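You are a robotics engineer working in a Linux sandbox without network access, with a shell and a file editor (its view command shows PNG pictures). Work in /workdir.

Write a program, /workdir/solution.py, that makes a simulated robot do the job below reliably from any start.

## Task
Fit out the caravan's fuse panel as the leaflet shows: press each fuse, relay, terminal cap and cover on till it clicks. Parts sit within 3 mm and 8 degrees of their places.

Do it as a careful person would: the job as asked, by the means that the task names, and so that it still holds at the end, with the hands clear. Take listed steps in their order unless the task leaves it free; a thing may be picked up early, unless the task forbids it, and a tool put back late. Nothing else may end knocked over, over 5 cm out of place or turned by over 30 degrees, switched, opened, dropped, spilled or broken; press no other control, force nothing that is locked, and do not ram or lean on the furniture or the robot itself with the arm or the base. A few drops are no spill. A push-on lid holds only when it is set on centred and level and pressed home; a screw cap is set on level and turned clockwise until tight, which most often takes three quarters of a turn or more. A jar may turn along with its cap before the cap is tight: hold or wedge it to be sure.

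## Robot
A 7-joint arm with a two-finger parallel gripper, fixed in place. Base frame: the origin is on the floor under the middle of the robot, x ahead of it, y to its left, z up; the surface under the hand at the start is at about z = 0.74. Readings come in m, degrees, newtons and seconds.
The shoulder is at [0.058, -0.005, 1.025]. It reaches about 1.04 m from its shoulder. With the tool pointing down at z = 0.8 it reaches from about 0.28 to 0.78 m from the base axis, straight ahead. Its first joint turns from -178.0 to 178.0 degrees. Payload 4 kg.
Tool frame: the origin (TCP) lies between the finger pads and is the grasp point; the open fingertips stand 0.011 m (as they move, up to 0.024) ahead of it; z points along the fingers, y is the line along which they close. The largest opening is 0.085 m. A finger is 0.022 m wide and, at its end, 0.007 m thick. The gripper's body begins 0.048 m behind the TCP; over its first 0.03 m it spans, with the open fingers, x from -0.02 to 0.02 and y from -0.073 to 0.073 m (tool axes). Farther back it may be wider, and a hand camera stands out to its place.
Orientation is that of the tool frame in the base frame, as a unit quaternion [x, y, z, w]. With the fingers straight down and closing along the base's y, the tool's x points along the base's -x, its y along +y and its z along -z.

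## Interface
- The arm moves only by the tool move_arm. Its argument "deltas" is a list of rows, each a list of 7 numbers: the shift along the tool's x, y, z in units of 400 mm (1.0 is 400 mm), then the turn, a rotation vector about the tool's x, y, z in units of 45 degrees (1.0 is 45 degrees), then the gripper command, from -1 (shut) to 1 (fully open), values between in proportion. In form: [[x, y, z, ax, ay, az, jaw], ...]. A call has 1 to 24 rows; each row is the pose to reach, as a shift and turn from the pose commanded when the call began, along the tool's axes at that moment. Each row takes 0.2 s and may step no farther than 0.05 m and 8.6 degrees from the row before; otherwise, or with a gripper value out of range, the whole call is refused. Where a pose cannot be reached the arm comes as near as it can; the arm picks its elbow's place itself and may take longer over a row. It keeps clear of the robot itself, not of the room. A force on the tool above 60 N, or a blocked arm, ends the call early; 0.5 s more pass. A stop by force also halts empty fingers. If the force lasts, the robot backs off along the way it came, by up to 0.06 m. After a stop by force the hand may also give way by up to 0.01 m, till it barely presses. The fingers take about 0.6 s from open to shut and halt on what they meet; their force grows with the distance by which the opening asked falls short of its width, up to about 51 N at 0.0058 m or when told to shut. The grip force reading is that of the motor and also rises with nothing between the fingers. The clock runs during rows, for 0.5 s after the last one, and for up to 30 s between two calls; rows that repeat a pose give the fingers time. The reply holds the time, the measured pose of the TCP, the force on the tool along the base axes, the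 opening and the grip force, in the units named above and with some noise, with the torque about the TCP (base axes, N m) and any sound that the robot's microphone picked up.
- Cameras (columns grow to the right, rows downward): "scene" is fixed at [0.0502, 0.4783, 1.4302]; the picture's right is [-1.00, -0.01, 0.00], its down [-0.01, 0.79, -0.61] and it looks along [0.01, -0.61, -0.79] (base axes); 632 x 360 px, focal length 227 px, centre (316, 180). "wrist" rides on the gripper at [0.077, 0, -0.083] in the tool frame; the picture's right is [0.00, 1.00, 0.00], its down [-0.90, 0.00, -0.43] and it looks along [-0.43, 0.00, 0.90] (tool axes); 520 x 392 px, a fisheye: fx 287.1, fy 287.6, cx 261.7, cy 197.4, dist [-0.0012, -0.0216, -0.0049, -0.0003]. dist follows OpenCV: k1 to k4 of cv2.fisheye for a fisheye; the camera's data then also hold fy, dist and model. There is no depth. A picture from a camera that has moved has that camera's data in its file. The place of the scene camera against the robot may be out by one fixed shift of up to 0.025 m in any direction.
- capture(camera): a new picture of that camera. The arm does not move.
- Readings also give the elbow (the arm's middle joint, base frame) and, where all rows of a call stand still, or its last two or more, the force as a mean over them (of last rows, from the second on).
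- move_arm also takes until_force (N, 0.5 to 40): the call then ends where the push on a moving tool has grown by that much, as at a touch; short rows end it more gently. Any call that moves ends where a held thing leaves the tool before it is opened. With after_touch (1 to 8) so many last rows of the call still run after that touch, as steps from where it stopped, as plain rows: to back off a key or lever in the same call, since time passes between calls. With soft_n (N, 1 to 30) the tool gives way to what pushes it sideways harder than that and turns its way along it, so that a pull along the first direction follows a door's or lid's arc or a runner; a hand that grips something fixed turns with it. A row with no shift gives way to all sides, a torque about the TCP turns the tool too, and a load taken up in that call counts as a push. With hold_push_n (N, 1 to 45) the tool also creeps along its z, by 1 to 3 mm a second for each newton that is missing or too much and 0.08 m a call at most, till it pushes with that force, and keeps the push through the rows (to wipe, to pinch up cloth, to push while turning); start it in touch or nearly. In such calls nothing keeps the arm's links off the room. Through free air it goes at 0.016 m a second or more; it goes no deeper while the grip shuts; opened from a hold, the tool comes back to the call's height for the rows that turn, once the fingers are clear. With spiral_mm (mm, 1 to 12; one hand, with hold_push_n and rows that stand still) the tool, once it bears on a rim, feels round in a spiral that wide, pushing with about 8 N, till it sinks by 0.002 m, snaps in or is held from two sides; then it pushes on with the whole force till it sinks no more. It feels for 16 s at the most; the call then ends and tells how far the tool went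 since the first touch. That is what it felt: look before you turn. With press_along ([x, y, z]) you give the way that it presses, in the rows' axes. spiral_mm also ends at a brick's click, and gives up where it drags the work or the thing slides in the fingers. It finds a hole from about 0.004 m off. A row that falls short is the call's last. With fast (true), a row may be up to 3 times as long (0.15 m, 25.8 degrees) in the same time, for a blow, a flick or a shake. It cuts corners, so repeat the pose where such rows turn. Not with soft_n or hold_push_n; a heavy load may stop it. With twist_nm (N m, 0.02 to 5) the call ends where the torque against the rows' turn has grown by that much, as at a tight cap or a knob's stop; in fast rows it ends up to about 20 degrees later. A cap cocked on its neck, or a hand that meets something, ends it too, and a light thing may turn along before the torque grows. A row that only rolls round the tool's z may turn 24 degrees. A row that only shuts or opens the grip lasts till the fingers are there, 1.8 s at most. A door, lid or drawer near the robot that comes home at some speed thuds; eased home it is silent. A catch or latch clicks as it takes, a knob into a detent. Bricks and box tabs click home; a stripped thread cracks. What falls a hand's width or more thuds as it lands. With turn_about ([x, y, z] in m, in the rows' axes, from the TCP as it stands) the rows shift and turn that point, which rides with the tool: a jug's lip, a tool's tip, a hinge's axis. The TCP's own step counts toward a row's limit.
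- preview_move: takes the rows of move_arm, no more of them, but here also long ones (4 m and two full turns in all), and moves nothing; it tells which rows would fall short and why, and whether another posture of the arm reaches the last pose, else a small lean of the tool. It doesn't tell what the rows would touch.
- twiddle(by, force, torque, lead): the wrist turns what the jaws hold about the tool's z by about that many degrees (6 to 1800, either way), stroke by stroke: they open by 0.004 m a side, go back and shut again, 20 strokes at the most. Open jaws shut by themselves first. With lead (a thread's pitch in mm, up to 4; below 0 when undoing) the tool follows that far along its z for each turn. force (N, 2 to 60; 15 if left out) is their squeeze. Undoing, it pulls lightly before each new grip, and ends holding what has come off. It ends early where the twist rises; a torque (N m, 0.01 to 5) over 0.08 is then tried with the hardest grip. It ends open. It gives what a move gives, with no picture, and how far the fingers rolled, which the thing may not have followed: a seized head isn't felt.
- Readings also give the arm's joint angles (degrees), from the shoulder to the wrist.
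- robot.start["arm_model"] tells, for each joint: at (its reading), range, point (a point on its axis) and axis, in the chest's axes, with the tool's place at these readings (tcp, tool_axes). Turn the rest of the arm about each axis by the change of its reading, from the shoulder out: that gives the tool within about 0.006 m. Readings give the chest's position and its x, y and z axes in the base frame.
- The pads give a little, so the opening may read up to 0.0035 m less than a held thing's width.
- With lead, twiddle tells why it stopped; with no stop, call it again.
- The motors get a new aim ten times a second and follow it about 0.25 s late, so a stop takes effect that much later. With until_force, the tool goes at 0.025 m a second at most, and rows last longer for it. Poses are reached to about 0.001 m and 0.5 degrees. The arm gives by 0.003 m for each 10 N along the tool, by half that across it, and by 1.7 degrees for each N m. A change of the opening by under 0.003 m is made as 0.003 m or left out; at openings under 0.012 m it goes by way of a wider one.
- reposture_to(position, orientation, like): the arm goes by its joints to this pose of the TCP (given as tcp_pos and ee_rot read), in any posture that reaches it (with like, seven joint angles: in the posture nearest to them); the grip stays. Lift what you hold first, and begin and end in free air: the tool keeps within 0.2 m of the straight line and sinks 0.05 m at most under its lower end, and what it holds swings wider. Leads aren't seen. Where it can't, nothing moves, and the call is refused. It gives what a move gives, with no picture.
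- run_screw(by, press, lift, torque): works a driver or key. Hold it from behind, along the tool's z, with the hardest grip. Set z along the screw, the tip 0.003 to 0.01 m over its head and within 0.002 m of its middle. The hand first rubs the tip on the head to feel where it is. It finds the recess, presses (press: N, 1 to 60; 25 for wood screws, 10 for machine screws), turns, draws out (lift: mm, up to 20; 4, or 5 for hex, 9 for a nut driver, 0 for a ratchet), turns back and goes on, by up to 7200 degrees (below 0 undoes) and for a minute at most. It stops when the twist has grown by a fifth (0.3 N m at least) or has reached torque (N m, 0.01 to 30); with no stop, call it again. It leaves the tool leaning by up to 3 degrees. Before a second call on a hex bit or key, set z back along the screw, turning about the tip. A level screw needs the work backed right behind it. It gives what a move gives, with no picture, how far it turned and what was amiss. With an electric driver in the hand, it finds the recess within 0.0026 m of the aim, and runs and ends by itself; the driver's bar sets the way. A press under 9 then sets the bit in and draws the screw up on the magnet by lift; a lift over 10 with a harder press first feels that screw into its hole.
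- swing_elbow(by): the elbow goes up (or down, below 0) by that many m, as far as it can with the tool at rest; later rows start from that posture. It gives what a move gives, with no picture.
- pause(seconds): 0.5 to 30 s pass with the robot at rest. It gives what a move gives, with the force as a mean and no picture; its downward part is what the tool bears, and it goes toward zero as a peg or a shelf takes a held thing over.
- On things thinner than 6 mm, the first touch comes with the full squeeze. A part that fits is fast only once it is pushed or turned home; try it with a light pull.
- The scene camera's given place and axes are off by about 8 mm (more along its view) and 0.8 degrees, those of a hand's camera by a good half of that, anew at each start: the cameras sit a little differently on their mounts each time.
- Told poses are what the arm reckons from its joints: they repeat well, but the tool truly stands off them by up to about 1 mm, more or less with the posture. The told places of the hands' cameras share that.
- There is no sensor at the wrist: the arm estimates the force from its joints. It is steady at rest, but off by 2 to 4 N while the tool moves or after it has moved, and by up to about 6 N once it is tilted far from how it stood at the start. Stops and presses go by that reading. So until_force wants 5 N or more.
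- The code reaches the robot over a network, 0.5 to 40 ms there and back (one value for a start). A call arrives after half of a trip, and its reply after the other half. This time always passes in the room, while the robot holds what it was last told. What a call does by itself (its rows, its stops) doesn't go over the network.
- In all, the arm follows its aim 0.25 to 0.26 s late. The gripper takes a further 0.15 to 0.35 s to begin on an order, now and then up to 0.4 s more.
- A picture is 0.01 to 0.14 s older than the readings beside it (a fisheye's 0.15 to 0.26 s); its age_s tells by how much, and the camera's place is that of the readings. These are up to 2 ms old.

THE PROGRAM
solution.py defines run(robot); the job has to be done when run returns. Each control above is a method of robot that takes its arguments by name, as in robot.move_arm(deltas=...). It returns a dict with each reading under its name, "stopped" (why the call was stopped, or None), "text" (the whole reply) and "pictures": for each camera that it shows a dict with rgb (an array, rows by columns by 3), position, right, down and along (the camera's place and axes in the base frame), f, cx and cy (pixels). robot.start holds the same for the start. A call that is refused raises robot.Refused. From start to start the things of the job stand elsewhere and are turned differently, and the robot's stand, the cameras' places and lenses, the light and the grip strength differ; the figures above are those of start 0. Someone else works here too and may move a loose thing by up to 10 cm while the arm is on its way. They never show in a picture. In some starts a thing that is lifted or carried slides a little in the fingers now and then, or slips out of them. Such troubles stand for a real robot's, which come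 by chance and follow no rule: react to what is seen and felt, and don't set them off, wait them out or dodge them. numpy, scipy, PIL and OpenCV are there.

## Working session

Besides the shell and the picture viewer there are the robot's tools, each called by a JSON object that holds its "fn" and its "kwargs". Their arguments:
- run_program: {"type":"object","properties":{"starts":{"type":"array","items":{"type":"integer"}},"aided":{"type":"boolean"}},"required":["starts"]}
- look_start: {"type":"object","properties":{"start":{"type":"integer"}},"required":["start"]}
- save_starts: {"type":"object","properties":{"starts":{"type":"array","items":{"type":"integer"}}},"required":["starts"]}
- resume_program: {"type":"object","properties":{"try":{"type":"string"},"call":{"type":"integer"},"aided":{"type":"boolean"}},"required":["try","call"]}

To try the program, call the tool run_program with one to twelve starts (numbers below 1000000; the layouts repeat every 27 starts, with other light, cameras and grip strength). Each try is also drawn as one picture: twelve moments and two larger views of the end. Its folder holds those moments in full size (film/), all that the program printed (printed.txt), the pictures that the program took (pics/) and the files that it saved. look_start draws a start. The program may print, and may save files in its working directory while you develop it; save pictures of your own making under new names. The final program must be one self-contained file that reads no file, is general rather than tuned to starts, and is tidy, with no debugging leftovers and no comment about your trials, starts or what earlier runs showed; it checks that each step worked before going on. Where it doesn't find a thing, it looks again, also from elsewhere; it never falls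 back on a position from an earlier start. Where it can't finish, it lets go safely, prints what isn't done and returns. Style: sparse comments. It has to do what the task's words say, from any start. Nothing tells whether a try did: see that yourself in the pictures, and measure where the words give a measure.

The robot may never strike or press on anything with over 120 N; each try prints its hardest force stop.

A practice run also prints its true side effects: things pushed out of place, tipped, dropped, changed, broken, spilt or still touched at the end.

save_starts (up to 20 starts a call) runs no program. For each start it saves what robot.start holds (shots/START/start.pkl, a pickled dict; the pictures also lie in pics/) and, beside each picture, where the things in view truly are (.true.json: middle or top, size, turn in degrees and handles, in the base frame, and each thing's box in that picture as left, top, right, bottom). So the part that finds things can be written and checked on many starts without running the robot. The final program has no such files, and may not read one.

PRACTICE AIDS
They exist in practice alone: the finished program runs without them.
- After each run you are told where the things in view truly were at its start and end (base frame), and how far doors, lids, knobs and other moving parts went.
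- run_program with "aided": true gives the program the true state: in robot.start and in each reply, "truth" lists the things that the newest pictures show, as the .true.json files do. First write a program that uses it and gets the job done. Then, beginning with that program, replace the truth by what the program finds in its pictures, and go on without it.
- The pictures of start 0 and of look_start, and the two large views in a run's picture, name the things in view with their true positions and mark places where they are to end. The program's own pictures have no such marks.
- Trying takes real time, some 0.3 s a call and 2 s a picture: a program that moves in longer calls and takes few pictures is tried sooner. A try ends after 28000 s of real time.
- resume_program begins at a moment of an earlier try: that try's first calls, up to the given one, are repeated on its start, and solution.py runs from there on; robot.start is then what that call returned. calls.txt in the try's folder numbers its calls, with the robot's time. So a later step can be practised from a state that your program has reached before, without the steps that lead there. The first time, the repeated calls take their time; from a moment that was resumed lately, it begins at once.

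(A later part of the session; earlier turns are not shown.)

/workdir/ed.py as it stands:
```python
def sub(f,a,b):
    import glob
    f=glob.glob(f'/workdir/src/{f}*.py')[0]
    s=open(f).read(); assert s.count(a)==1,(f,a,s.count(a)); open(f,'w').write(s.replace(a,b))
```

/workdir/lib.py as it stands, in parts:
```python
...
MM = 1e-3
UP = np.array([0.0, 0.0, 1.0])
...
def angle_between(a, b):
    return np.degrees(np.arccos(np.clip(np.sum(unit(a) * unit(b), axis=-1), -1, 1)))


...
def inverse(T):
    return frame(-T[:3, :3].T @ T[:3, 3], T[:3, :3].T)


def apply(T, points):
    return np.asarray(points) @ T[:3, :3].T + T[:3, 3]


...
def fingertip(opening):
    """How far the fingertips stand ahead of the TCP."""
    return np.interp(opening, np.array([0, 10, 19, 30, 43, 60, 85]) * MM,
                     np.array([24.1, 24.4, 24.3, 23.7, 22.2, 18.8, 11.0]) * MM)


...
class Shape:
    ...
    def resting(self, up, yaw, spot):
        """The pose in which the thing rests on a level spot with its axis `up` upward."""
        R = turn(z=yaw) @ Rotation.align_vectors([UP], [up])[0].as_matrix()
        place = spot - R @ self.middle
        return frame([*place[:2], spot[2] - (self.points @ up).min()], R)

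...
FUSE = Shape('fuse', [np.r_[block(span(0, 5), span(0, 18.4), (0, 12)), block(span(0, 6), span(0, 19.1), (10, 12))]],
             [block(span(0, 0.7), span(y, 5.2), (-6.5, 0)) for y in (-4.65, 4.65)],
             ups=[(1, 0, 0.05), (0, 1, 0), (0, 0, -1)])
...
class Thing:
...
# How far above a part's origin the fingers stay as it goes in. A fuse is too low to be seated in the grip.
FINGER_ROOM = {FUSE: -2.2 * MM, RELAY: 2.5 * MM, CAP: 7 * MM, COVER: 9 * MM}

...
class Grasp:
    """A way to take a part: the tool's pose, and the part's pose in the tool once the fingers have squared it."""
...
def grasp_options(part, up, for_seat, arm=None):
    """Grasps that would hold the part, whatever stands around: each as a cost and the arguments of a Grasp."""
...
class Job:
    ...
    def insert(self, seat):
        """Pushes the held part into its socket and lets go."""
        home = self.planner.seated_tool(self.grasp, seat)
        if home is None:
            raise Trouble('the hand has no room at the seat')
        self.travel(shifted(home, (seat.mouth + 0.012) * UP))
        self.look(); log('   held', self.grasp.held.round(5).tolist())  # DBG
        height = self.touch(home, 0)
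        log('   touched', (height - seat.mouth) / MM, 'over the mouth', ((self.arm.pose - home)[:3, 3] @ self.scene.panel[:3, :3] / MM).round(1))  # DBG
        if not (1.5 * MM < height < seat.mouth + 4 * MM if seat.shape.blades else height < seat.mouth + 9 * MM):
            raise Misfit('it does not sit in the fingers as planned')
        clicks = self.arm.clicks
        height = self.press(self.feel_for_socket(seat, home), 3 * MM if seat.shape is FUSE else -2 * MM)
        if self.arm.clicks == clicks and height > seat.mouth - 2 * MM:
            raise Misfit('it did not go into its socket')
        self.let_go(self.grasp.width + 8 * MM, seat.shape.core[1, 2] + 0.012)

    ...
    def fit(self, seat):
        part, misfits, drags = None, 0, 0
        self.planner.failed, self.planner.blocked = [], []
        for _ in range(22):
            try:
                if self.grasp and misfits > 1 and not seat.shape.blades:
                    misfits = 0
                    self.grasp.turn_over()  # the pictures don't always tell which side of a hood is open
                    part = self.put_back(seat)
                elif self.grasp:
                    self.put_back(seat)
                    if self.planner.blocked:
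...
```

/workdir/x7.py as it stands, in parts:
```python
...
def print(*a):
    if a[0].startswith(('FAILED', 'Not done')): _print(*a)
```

```bash
cd /workdir && cat src/10_arm.py && sed -n 1,151p src/40_shapes.py
```

```text
FULL_OPENING = 0.085
PAD_HALF_WIDTH = 0.011


def fingertip(opening):
    """How far the fingertips stand ahead of the TCP."""
    return np.interp(opening, np.array([0, 10, 19, 30, 43, 60, 85]) * MM,
                     np.array([24.1, 24.4, 24.3, 23.7, 22.2, 18.8, 11.0]) * MM)


def finger_boxes(opening):
    gap, tip = opening / MM / 2, fingertip(opening) / MM
    right = [box((-11, 11), (gap, gap + 7), (tip - 38, tip)),
             box((-8, 8), (gap + 7, gap + 12.5), (tip - 38, tip - 7)),
             box((-14, 14), (gap, gap + 29), (tip - 48, tip - 35)),
             box((-20, 20), (0, (gap + 29 + 70) / 2), (-48, tip - 45))]
    return right + [np.sort(b * [1, -1, 1], axis=0) for b in right]


HAND_BOXES = [box((-21, 21), (-73, 73), (-90, -46)),
              box((-38, 38), (-42, 42), (-145, -78)),
              box((-57, -30), (-24, 24), (-130, -88)),
              box((40, 104), (-21, 21), (-128, -78)),
              box((30, 86), (-49, 49), (-190, -118)),
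              box((-46, 46), (-46, 46), (-355, -145))]


class Arm:
    """The arm with its gripper; keeps track of the commanded pose, from which rows are counted."""

    def __init__(self, robot):
        self.robot = robot
        model = robot.start['arm_model']
        points, axes = np.array(model['point']) + robot.start['chest position'], np.array(model['axis'])
        self.shoulder = np.array([*points[0, :2], points[1, 2]])
        self.upper_arm = abs((points[3] - points[1]) @ axes[2])
        self.forearm = abs((points[5] - points[3]) @ axes[4])
        self.hand = abs((np.array(model['tcp']) + robot.start['chest position'] - points[5]) @ axes[6])
        self.limits = np.array(model['range'])
        self.clicks = 0
        self.read(robot.start)
        self.aim = self.pose
        self.asked_opening = min(self.opening, FULL_OPENING)

    def read(self, reply):
        self.reply = reply
        self.pose = frame(reply['tcp_pos'], Rotation.from_quat(reply['ee_rot']).as_matrix())
        self.force = np.array(reply.get('mean force', reply['wrist_force']))
        self.opening, self.joints = reply['grip_width'], np.array(reply['joint angles'])
        self.clicks += any(word in str(reply.get('heard', '')) for word in ('snap', 'click'))
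        log(f"    t{reply['time_s']} {reply['tcp_pos']} F{reply['wrist_force']} w{self.opening} g{reply['grip_force']} q{np.round(self.joints).astype(int).tolist()} {reply.get('heard', '')} {(reply['stopped'] or '')[:70]}")  # DBG

    def posture(self, T):
        """Joint angles with the elbow straight up (None if out of reach), and the elbow's place."""
        line = T[:3, 3] - self.hand * T[:3, 2] - self.shoulder
        a, b, d = self.upper_arm, self.forearm, np.linalg.norm(line)
        if not abs(a - b) < d < a + b:
            return None, None
        swivel = heading(line)
        bend = np.degrees(np.arccos((d * d - a * a - b * b) / (2 * a * b)))
        pitch = angle_between(line, UP) - np.degrees(np.arccos((a * a + d * d - b * b) / (2 * a * d)))
        M = (turn(z=swivel) @ turn(y=pitch + bend)).T @ T[:3, :3] * [-1, -1, 1]
        wrist = np.degrees([-np.arctan2(M[1, 2], M[0, 2]), np.arccos(np.clip(M[2, 2], -1, 1)),
                            -np.arctan2(M[2, 1], -M[2, 0])])
        elbow = self.shoulder + a * turn(z=swivel) @ turn(y=pitch) @ UP
        return np.array([swivel, pitch, 0, bend, *wrist]), elbow

    def roll(self, T):
        """The hand's twist counted from the camera facing outward, which is the middle of the last joint's range."""
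        return wrap(swing_and_twist(T[:3, :3])[1] - heading(T[:3, 3] - self.shoulder))

    def ease(self, T):
        """Degrees left before a joint's end or a singular posture; below zero the pose is not used."""
        q, _ = self.posture(T)
        if q is None:
            return -90.0
        roll = self.roll(T)
        last_joint = roll + 0.6 * wrap(q[6] - roll)  # the elbow takes over a share of the turn
        return min(q[3] - 16, self.limits[3, 1] - 4 - q[3], 80 - abs(q[4]), q[5] - 10,
                   self.limits[5, 1] - 8 - q[5], 162 - max(abs(roll), abs(last_joint)))

    def above(self, T, by):
        """The pose raised by so much, or as far as the arm easily reaches."""
        least = min(-2, self.ease(T) - 3)
        return next(S for S in (shifted(T, k * by * UP) for k in np.linspace(1, 0, 7)) if self.ease(S) > least)

    def between(self, A, B, step, via=()):
        """Poses from A to B; the hand rolls the way that keeps the last joint off its ends."""
        (swing_a, twist_a), (swing_b, twist_b) = swing_and_twist(A[:3, :3]), swing_and_twist(B[:3, :3])
        spin = wrap(twist_b - twist_a)
        if abs(spin) > 20:
            spin = (self.roll(B) - self.roll(A)
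                    + wrap(heading(B[:3, 3] - self.shoulder) - heading(A[:3, 3] - self.shoulder)))
        turned = np.linalg.norm([*(swing_b - swing_a), spin]) * (1 + 0.1 * np.linalg.norm(swing_a + swing_b) / 90)
        line = np.array([A[:3, 3], *via, B[:3, 3]])
        covered = np.r_[0, np.cumsum(np.linalg.norm(np.diff(line, axis=0), axis=1) + 1e-9)]
        n = int(np.ceil(max(covered[-1] / step, turned / 8, 1)))
        return [frame([np.interp(k * covered[-1], covered, values) for values in line.T],
                      turn(*(swing_a + k * (swing_b - swing_a))) @ hand_axes(twist_a + k * spin))
                for k in np.arange(1, n + 1) / n]

    def send(self, poses, **options):
        """Runs the poses as rows. Returns False if a call ended early."""
        jaw = float(np.clip(2 * self.asked_opening / FULL_OPENING - 1, -1, 1))
        for first in range(0, len(poses), 24):
            chunk = poses[first:first + 24]
            steps = [inverse(self.aim) @ T for T in chunk]
            rows = [[*map(float, S[:3, 3] / 0.4), *map(float, turn_vector(S[:3, :3]) / 45), jaw] for S in steps]
            try:
                self.read(self.robot.move_arm(deltas=rows, **options))
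            except self.robot.Refused as refusal:
                raise Trouble(f'a move was refused ({refusal})')
            self.aim = chunk[-1]
            if self.reply['stopped'] or 'short' in self.reply['text']:
                log('    ended early:', self.reply['text'].split('elbow:')[1].split('chest pos')[0][24:300].replace('\n', ' '))  # DBG
                self.aim = self.pose
                return False
        return True

    def lag(self):
        return self.pose[:3, 3] - self.aim[:3, 3]

    def move(self, target, step=0.04, via=(), opening=None, **options):
        """A move that may meet something."""
        if opening is not None:
            self.asked_opening = opening
        return self.send(self.between(self.aim, target, step, via), **options)

    def go(self, target, step=0.04, via=(), opening=None):
        """A move through free air. Returns whether the tool got there."""
        start = self.aim
        if self.move(target, step, via, opening) and np.linalg.norm(self.lag()) > 2.2 * MM:
            self.send([target])  # a stretched arm takes longer to settle
        error = inverse(target) @ self.pose
        shift, twist = error[:3, 3] / MM, turn_vector(error[:3, :3])
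        if np.linalg.norm(shift) > 5 or np.linalg.norm(twist) > 2.5:
            log('    missed by', np.round(shift, 1), np.round(twist, 1))  # DBG
            if np.linalg.norm(self.force) < 7:
                self.aim = self.pose
            return False
        if np.linalg.norm(target[:3, 3] - start[:3, 3]) > 0.01:
            self.aim = nudged(self.aim, 0.25 * np.r_[shift, twist])
        return True

    def touch(self, target):
        """Goes slowly toward a pose until the tool meets something. Returns whether it did."""
        return not self.move(target, 0.004, until_force=6)

    def bear(self, pose, depth):
        """Aims below a pose in the way that the arm's give turns into a plain downward push."""
        outward = unit((pose[:3, 3] - self.shoulder) * [1, 1, 0])
        tilt = turn(*(0.058 * depth / MM * np.cross(UP, outward)))
        return self.move(frame(pose[:3, 3] - depth * (UP + 0.33 * outward), tilt @ pose[:3, :3]), 0.008)

    def grip(self, opening):
        self.asked_opening = opening
        self.send([self.aim])
        return self.opening

    def reposture(self, T):
        q, _ = self.posture(T)
        try:
            self.read(self.robot.reposture_to(
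                position=[float(v) for v in T[:3, 3]],
                orientation=[float(v) for v in Rotation.from_matrix(T[:3, :3]).as_quat()],
                like=None if q is None else [float(v) for v in np.clip(q, *self.limits.T)]))
        except self.robot.Refused as refusal:
            raise Trouble(f'a change of posture was refused ({refusal})')
        arrived = np.linalg.norm(self.pose[:3, 3] - T[:3, 3]) < 0.003
        self.aim = T if arrived else self.pose
        return arrived

    def wrist_flipped(self):
        return self.joints[5] < 0 and abs(self.joints[4]) > 100

    def raise_elbow(self):
        """Brings the elbow back up where it has drifted to the side."""
        if abs(self.joints[2]) > 40:
            try:
                self.read(self.robot.swing_elbow(by=0.3))
            except self.robot.Refused:
                pass
class Solid:
    """Convex pieces of one paint, kept as edges with the two faces that meet there."""

    def __init__(self, pieces):
        self.clouds, points, ends, planes = [], [], [], []
        for piece in pieces:
            hull, first = ConvexHull(piece), len(points)
            for face, (triangle, neighbours) in enumerate(zip(hull.simplices, hull.neighbors)):
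                for k, other in enumerate(neighbours):
                    normal, other_normal = hull.equations[[face, other], :3]
                    if other > face and normal @ other_normal < 0.9999:
                        a, b = piece[np.delete(triangle, k)]
                        a, b = (a, b) if np.cross(normal, other_normal) @ (b - a) < 0 else (b, a)
                        n = int(np.ceil(np.linalg.norm(b - a) / 0.036))
                        ends += [(len(points) + i, len(points) + i + 1) for i in range(n)]
                        planes += [hull.equations[[face, other]]] * n
                        points += list(np.linspace(a, b, n + 1))
            self.clouds.append(np.unique(np.round(points[first:], 7), axis=0))
        self.points, index = np.unique(np.round(points, 7), axis=0, return_inverse=True)
        self.ends, self.planes = index.ravel()[ends], np.array(planes)

    def outline(self, view, poses):
        """The silhouettes' edges in pixels, for many poses at once: whose they are, their starts and their steps."""
        eyes = np.einsum('hji,hj->hi', poses[:, :3, :3], view.eye - poses[:, :3, 3])
        facing = np.tensordot(eyes, self.planes[..., :3], (1, 2)) + self.planes[..., 3] > 0
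        owner, edge = np.nonzero(facing[..., 0] != facing[..., 1])
        pixels = view.project(self.points @ poses[:, :3, :3].transpose(0, 2, 1) + poses[:, None, :3, 3])
        forward = facing[owner, edge, 0].astype(int)
        start = pixels[owner, self.ends[edge, 1 - forward]]
        return owner, start, pixels[owner, self.ends[edge, forward]] - start

    def area(self, view, pose):
        _, start, step = self.outline(view, pose[None])
        return np.sum(start[:, 0] * step[:, 1] - start[:, 1] * step[:, 0]) / 2


class Shape:
    """A kind of thing. A part's origin is where it meets its seat, z is up when fitted, and it is gripped along y."""

    def __init__(self, name, body, blades=(), ups=((0, 0, 1),), lid=(), inside=(), spin=180):
        self.name = name
        self.body, self.blades, self.lid, self.inside = (Solid(some) if some else None
                                                         for some in (body, blades, lid, inside))
        self.clouds = self.body.clouds + (self.blades.clouds if blades else [])
        self.points = np.concatenate(self.clouds)
        self.core, self.bounds = extent(self.body.points), extent(self.points)
        self.middle = self.core.mean(0)
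        self.radius = np.linalg.norm(self.points - self.middle, axis=1).max()
        self.ups, self.round = unit(ups), spin < 180
        self.spins = [frame(R=turn(z=angle)) for angle in range(0, 360, spin)]  # the turns that leave it as it is
        self.pitch = 12 * MM if self.radius > 0.2 else min(self.radius / 7, 4 * MM)
        self.skin = np.concatenate([hull_skin(cloud, self.pitch) for cloud in self.clouds])

    def resting(self, up, yaw, spot):
        """The pose in which the thing rests on a level spot with its axis `up` upward."""
        R = turn(z=yaw) @ Rotation.align_vectors([UP], [up])[0].as_matrix()
        place = spot - R @ self.middle
        return frame([*place[:2], spot[2] - (self.points @ up).min()], R)

    def showing(self, poses):
        """The solids that show the paint for sure, with weights. Of a clear hood these are the faces that look up."""
        if not self.lid:
            return [(self.body, np.ones(len(poses)))]
        _, side, top = unit(poses[:, 2, :3]).T
        return [(self.lid, np.maximum(top, 0) ** 2), (self.inside, np.minimum(top, 0) ** 2), (self.body, side ** 2)]


def block(x, y, z):
    return corners(box(x, y, z))


FUSE = Shape('fuse', [np.r_[block(span(0, 5), span(0, 18.4), (0, 12)), block(span(0, 6), span(0, 19.1), (10, 12))]],
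             [block(span(0, 0.7), span(y, 5.2), (-6.5, 0)) for y in (-4.65, 4.65)],
             ups=[(1, 0, 0.05), (0, 1, 0), (0, 0, -1)])
RELAY = Shape('relay', [block(span(0, 16), span(0, 23), (0, 25))],
              [block(span(x, 0.8), span(y, 6.3), (-10, 0)) for x in (-4, 4) for y in (-5, 5)],
              ups=[(1, 0, 0), (0, 1, 0), (0, 0, -1), (0, 0, 1)])
CAP = Shape('terminal cap', [np.r_[circle(0, 0, 9.6, 0, 12), circle(0, 0, 9.6, 18, 12), circle(0, 0, 7.8, 21, 12)]],
            ups=[(0, 0, 1), (1, 0, 0), (0, 0, -1)], spin=20)
COVER = Shape('fuse cover', [block(span(0, 136), span(0, 31), (0, 25))],
              ups=[(0, 0, 1), (1, 0, 0), (0, 1, 0), (0, 0, -1)],
              lid=[block(span(0, 136), span(0, 31), (23, 25))],
              inside=[block(span(0, 132), span(0, 27), (23, 23.2))]
              + [block(span(0, 132), span(y, 2), (0, 0.2)) for y in (-14.5, 14.5)]
              + [block(span(x, 2), span(0, 31), (0, 0.2)) for x in (-67, 67)])
FUSE_HOLDER = Shape('fuse holder', [block(span(0, 160), span(0, 40), (0, 12))])
RELAY_HOLDER = Shape('relay holder', [block(span(0, 132), span(0, 40), (0, 8))])
LEAFLET = Shape('leaflet', [np.r_[block(span(0, 420), (-96, 96), (0, 2)), block(span(0, 420), (44, 50), (263, 265))]])

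NODES, WEIGHTS = np.polynomial.legendre.leggauss(5)


class Evidence:
    """What one picture says for and against a paint near some place, summed quickly over any silhouette."""

    def __init__(self, view, paint, unknown, around):
        self.view = view
        pixels = view.project(around)
        self.low = np.clip(pixels.min(0) - 12, 0, np.array(unknown.shape[::-1]) - 24).astype(int)
        high = np.maximum(pixels.max(0) + 12, self.low + 24).astype(int)
        window = np.s_[self.low[1]:high[1], self.low[0]:high[0]]
        own, table = view.paints[paint][window], view.paints['table'][window]
        valid = view.clear[window] * ~unknown[window]
        votes = (own - table - 0.3 * np.maximum(1 - own - table, 0)) * valid
        self.flows = {'votes': self.flow(votes), 'area': self.flow(valid)}
        if paint == 'clear':
            hints = votes * np.where(votes > 0, 0.8, 0.1)  # an upright clear wall may show or not
            self.flows.update(hints=self.flow(hints), rest=self.flow(votes - hints))

    @staticmethod
    def flow(values):
        """A field whose outflow from any region is the sum of the values inside it."""
        size = [cv2.getOptimalDFTSize(n + 16) for n in values.shape]
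        spectrum = np.fft.rfft2(values, size)
        ky, kx = 2j * np.pi * np.fft.fftfreq(size[0])[:, None], 2j * np.pi * np.fft.rfftfreq(size[1])
        potential = spectrum / (kx * kx + ky * ky + 1e-12)
        across = np.fft.irfft2(potential * kx, size) + spectrum[0, 0].real / np.prod(size) * np.arange(size[1])
        return np.dstack([across, np.fft.irfft2(potential * ky, size)]).astype(np.float32)

    def total(self, solid, poses, which='votes'):
        owner, start, step = solid.outline(self.view, poses)
        size = np.array(self.flows[which].shape[1::-1]) - 9
        start, end = np.clip(start - self.low, 0, size), np.clip(start + step - self.low, 0, size)
        step = end - start
        flow = np.tensordot(WEIGHTS / 2, sample(self.flows[which], start + step * (NODES[:, None, None] + 1) / 2), 1)
        return np.bincount(owner, flow[:, 0] * step[:, 1] - flow[:, 1] * step[:, 0], len(poses))


def climb(score, starts, pivot, spread, rounds, tries, axes=np.eye(3)):
    """Random search that improves many poses at once. `spread` is in mm and degrees along the given axes."""
    random = np.random.default_rng(0)
    means, shapes = np.zeros((len(starts), 6)), np.tile(np.eye(6), (len(starts), 1, 1))
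    pivots = starts[:, :3, :3] @ pivot + starts[:, :3, 3]

    def moved(steps):
        steps = steps * spread
        R = Rotation.from_rotvec(steps[..., 3:].reshape(-1, 3) @ axes.T, degrees=True).as_matrix()
        poses = np.repeat(starts[:, None], steps.shape[1], 1)
        poses[..., :3, :3] = R.reshape(*steps.shape[:2], 3, 3) @ poses[..., :3, :3]
        poses[..., :3, 3] = pivots[:, None] + steps[..., :3] @ axes.T * MM - poses[..., :3, :3] @ pivot
        return poses.reshape(-1, 4, 4)

    for _ in range(rounds):
        noise = random.normal(size=(len(starts), tries // 2, 6))
        steps = means[:, None] + np.concatenate([noise, -noise], 1) @ np.linalg.cholesky(shapes).transpose(0, 2, 1)
        order = np.argsort(-score(moved(steps)).reshape(len(starts), -1), axis=1)[:, :tries // 5]
        best = np.take_along_axis(steps, order[..., None], 1) - means[:, None]
        means += best.mean(1)
        shapes = 0.3 * shapes + 0.7 * best.transpose(0, 2, 1) @ best / best.shape[1] + 1e-6 * np.eye(6)
    poses = moved(means[:, None])
    return poses, score(poses)
```

```bash
cd /workdir && cat build.py && python3 build.py --lib && ls -la lib*.py 2>/dev/null; grep -n "mouth" src/30_panel.py src/50_scene.py src/40_shapes.py src/00_geometry.py; md5sum solution.py
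```

```text
import sys,glob,re
args=sys.argv[1:]; final='--final' in args; extra=[a for a in args if a.endswith('.py')]
out='lib.py' if '--lib' in args else 'solution.py'
fs=sorted(glob.glob('src/[0-9][0-9]_*.py'))+extra
t='\n\n'.join(open(f).read().strip('\n')+'\n' for f in fs)
if final: t=''.join(l for l in t.splitlines(True) if not l.rstrip().endswith('# DBG'))
open(out,'w').write(t); compile(t,out,'exec')
if out!='lib.py' and not final: open('lib.py','w').write('\n\n'.join(open(f).read().strip('\n')+'\n' for f in fs if f not in extra))
-rw-r--r-- 1 agent agent 100014 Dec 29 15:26 lib.py
src/50_scene.py:6:    """Where a part belongs. `mouth` is how high above it the part first meets its socket."""
src/50_scene.py:8:    def __init__(self, shape, paint, x, y, z, mouth, name):
src/50_scene.py:9:        self.shape, self.paint, self.mouth, self.name = shape, paint, mouth * MM, name
f866a87575d0f2e0a55c405b4b528cb2  solution.py
```

```bash
cd /workdir && sed -n 1,30p src/50_scene.py && cat > e50.py <<'EOF'
import lib, numpy as np
from lib import *
for room in (-2.2,-1.7,-1.2,-0.7):
    lib.FINGER_ROOM[FUSE]=room*MM
    model=Thing(FUSE,'red',FUSE.resting(FUSE.ups[0],0,0.74*UP))
    print('room',room)
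    for cost,args in grasp_options(model,UP,True)[:5]:
        g=Grasp(*args)
        tip=fingertip(g.width)
        c=apply(inverse(g.held),np.array([[x,0,tip] for x in (-0.011,0.011)]))/MM
        print('  cost %.2f lean %.0f'%(cost,angle_between(g.tool[:3,2],-UP)),c.round(1).tolist(),g.feel)
EOF
python3 e50.py
```

```text
SHAPES_BY_PAINT = {'white': (FUSE_HOLDER, RELAY_HOLDER), 'clear': (COVER,), 'red': (FUSE, CAP), 'orange': (FUSE,),
                   'yellow': (FUSE,), 'green': (FUSE,), 'blue': (FUSE,), 'purple': (RELAY,), 'black': (RELAY, CAP)}


class Seat:
    """Where a part belongs. `mouth` is how high above it the part first meets its socket."""

    def __init__(self, shape, paint, x, y, z, mouth, name):
        self.shape, self.paint, self.mouth, self.name = shape, paint, mouth * MM, name
        self.place = np.array([x, y, z]) * MM


ROWS = list(zip(ROW_YS, ('back', 'front')))
SEATS = ([Seat(FUSE, paint, x, y, BLOCK_TOP, 6.5, f'{paint} fuse in place {k + 1} of the {row} row')
          for (y, row), paints in zip(ROWS, ROW_COLOURS) for k, (x, paint) in enumerate(zip(FUSE_XS, paints))]
         + [Seat(RELAY, paint, RELAY_X, y, SOCKET_TOP, 10, f'{paint} relay in socket {k + 1}')
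            for k, (y, paint) in enumerate(zip(RELAY_YS, RELAY_COLOURS))]
         + [Seat(CAP, paint, POST_X, y, PANEL_TOP, POST_TOP - PANEL_TOP, f'{paint} terminal cap')
            for y, paint in zip(ROW_YS, CAP_COLOURS)]
         + [Seat(COVER, 'clear', FUSE_XS[2], y, PANEL_TOP, BLOCK_TOP - PANEL_TOP, f'cover of the {row} row')
            for y, row in ROWS])


class Thing:
    def __init__(self, shape, paint, pose, score=0.0, quality=1.0, detail=0.0):
        self.shape, self.paint, self.pose = shape, paint, pose
        self.score, self.quality, self.detail = score, quality, detail
        self.fitted = None  # the seat that it has clicked into

    def told(self): return f'{self.paint} {self.shape.name} at {apply(self.pose, self.shape.bounds.mean(0)).round(4)} yaw {heading(-self.pose[:3, 2] if self.shape.blades else self.pose[:3, 0]):.1f} up {self.pose[2, :3].round(2)} q {self.quality:.2f} n {self.detail:.0f}'  # DBG
room -2.2
  cost 6.31 lean 65 [[-2.8, 0.0, 6.3], [17.6, 0.0, -2.0]] True
  cost 6.31 lean 65 [[2.8, 0.0, 6.3], [-17.6, -0.0, -2.0]] True
  cost 6.63 lean 65 [[-2.9, 0.0, 8.3], [17.5, 0.0, -0.0]] True
  cost 6.63 lean 65 [[2.9, 0.0, 8.3], [-17.5, -0.0, -0.0]] True
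  cost 6.68 lean 65 [[-2.9, 0.0, 7.3], [17.5, 0.0, -1.0]] True
room -1.7
  cost 6.63 lean 65 [[-2.9, 0.0, 8.3], [17.5, 0.0, -0.0]] True
  cost 6.63 lean 65 [[2.9, 0.0, 8.3], [-17.5, -0.0, -0.0]] True
  cost 6.68 lean 65 [[-2.9, 0.0, 7.3], [17.5, 0.0, -1.0]] True
  cost 6.68 lean 65 [[2.9, 0.0, 7.3], [-17.5, -0.0, -1.0]] True
room -1.2
  cost 6.63 lean 65 [[-2.9, 0.0, 8.3], [17.5, 0.0, -0.0]] True
  cost 6.63 lean 65 [[2.9, 0.0, 8.3], [-17.5, -0.0, -0.0]] True
  cost 6.68 lean 65 [[-2.9, 0.0, 7.3], [17.5, 0.0, -1.0]] True
  cost 6.68 lean 65 [[2.9, 0.0, 7.3], [-17.5, -0.0, -1.0]] True
room -0.7
  cost 6.63 lean 65 [[-2.9, 0.0, 8.3], [17.5, 0.0, -0.0]] True
  cost 6.63 lean 65 [[2.9, 0.0, 8.3], [-17.5, -0.0, -0.0]] True
```

```bash
cd /workdir && python3 - <<'EOF'
from ed import sub
sub('60','FINGER_ROOM = {FUSE: -2.2 * MM,','FINGER_ROOM = {FUSE: -0.2 * MM,')
sub('70','3 * MM if seat.shape is FUSE else -2 * MM','1.3 * MM if seat.shape is FUSE else -2 * MM')
sub('70','''        self.planner.failed, self.planner.blocked = [], []
        for _ in range(22):''','''        self.planner.failed, self.planner.blocked = [], []
        for _ in range(30):''')
EOF
python3 build.py && diff -r src src_043 | head -30
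```

```text
diff -r src/60_planning.py src_043/60_planning.py
4c4
< FINGER_ROOM = {FUSE: -0.2 * MM, RELAY: 2.5 * MM, CAP: 7 * MM, COVER: 9 * MM}
---
> FINGER_ROOM = {FUSE: -2.2 * MM, RELAY: 2.5 * MM, CAP: 7 * MM, COVER: 9 * MM}
diff -r src/70_job.py src_043/70_job.py
334c334
<         height = self.press(self.feel_for_socket(seat, home), 1.3 * MM if seat.shape is FUSE else -2 * MM)
---
>         height = self.press(self.feel_for_socket(seat, home), 3 * MM if seat.shape is FUSE else -2 * MM)
354c354
<         for _ in range(30):
---
>         for _ in range(22):
```

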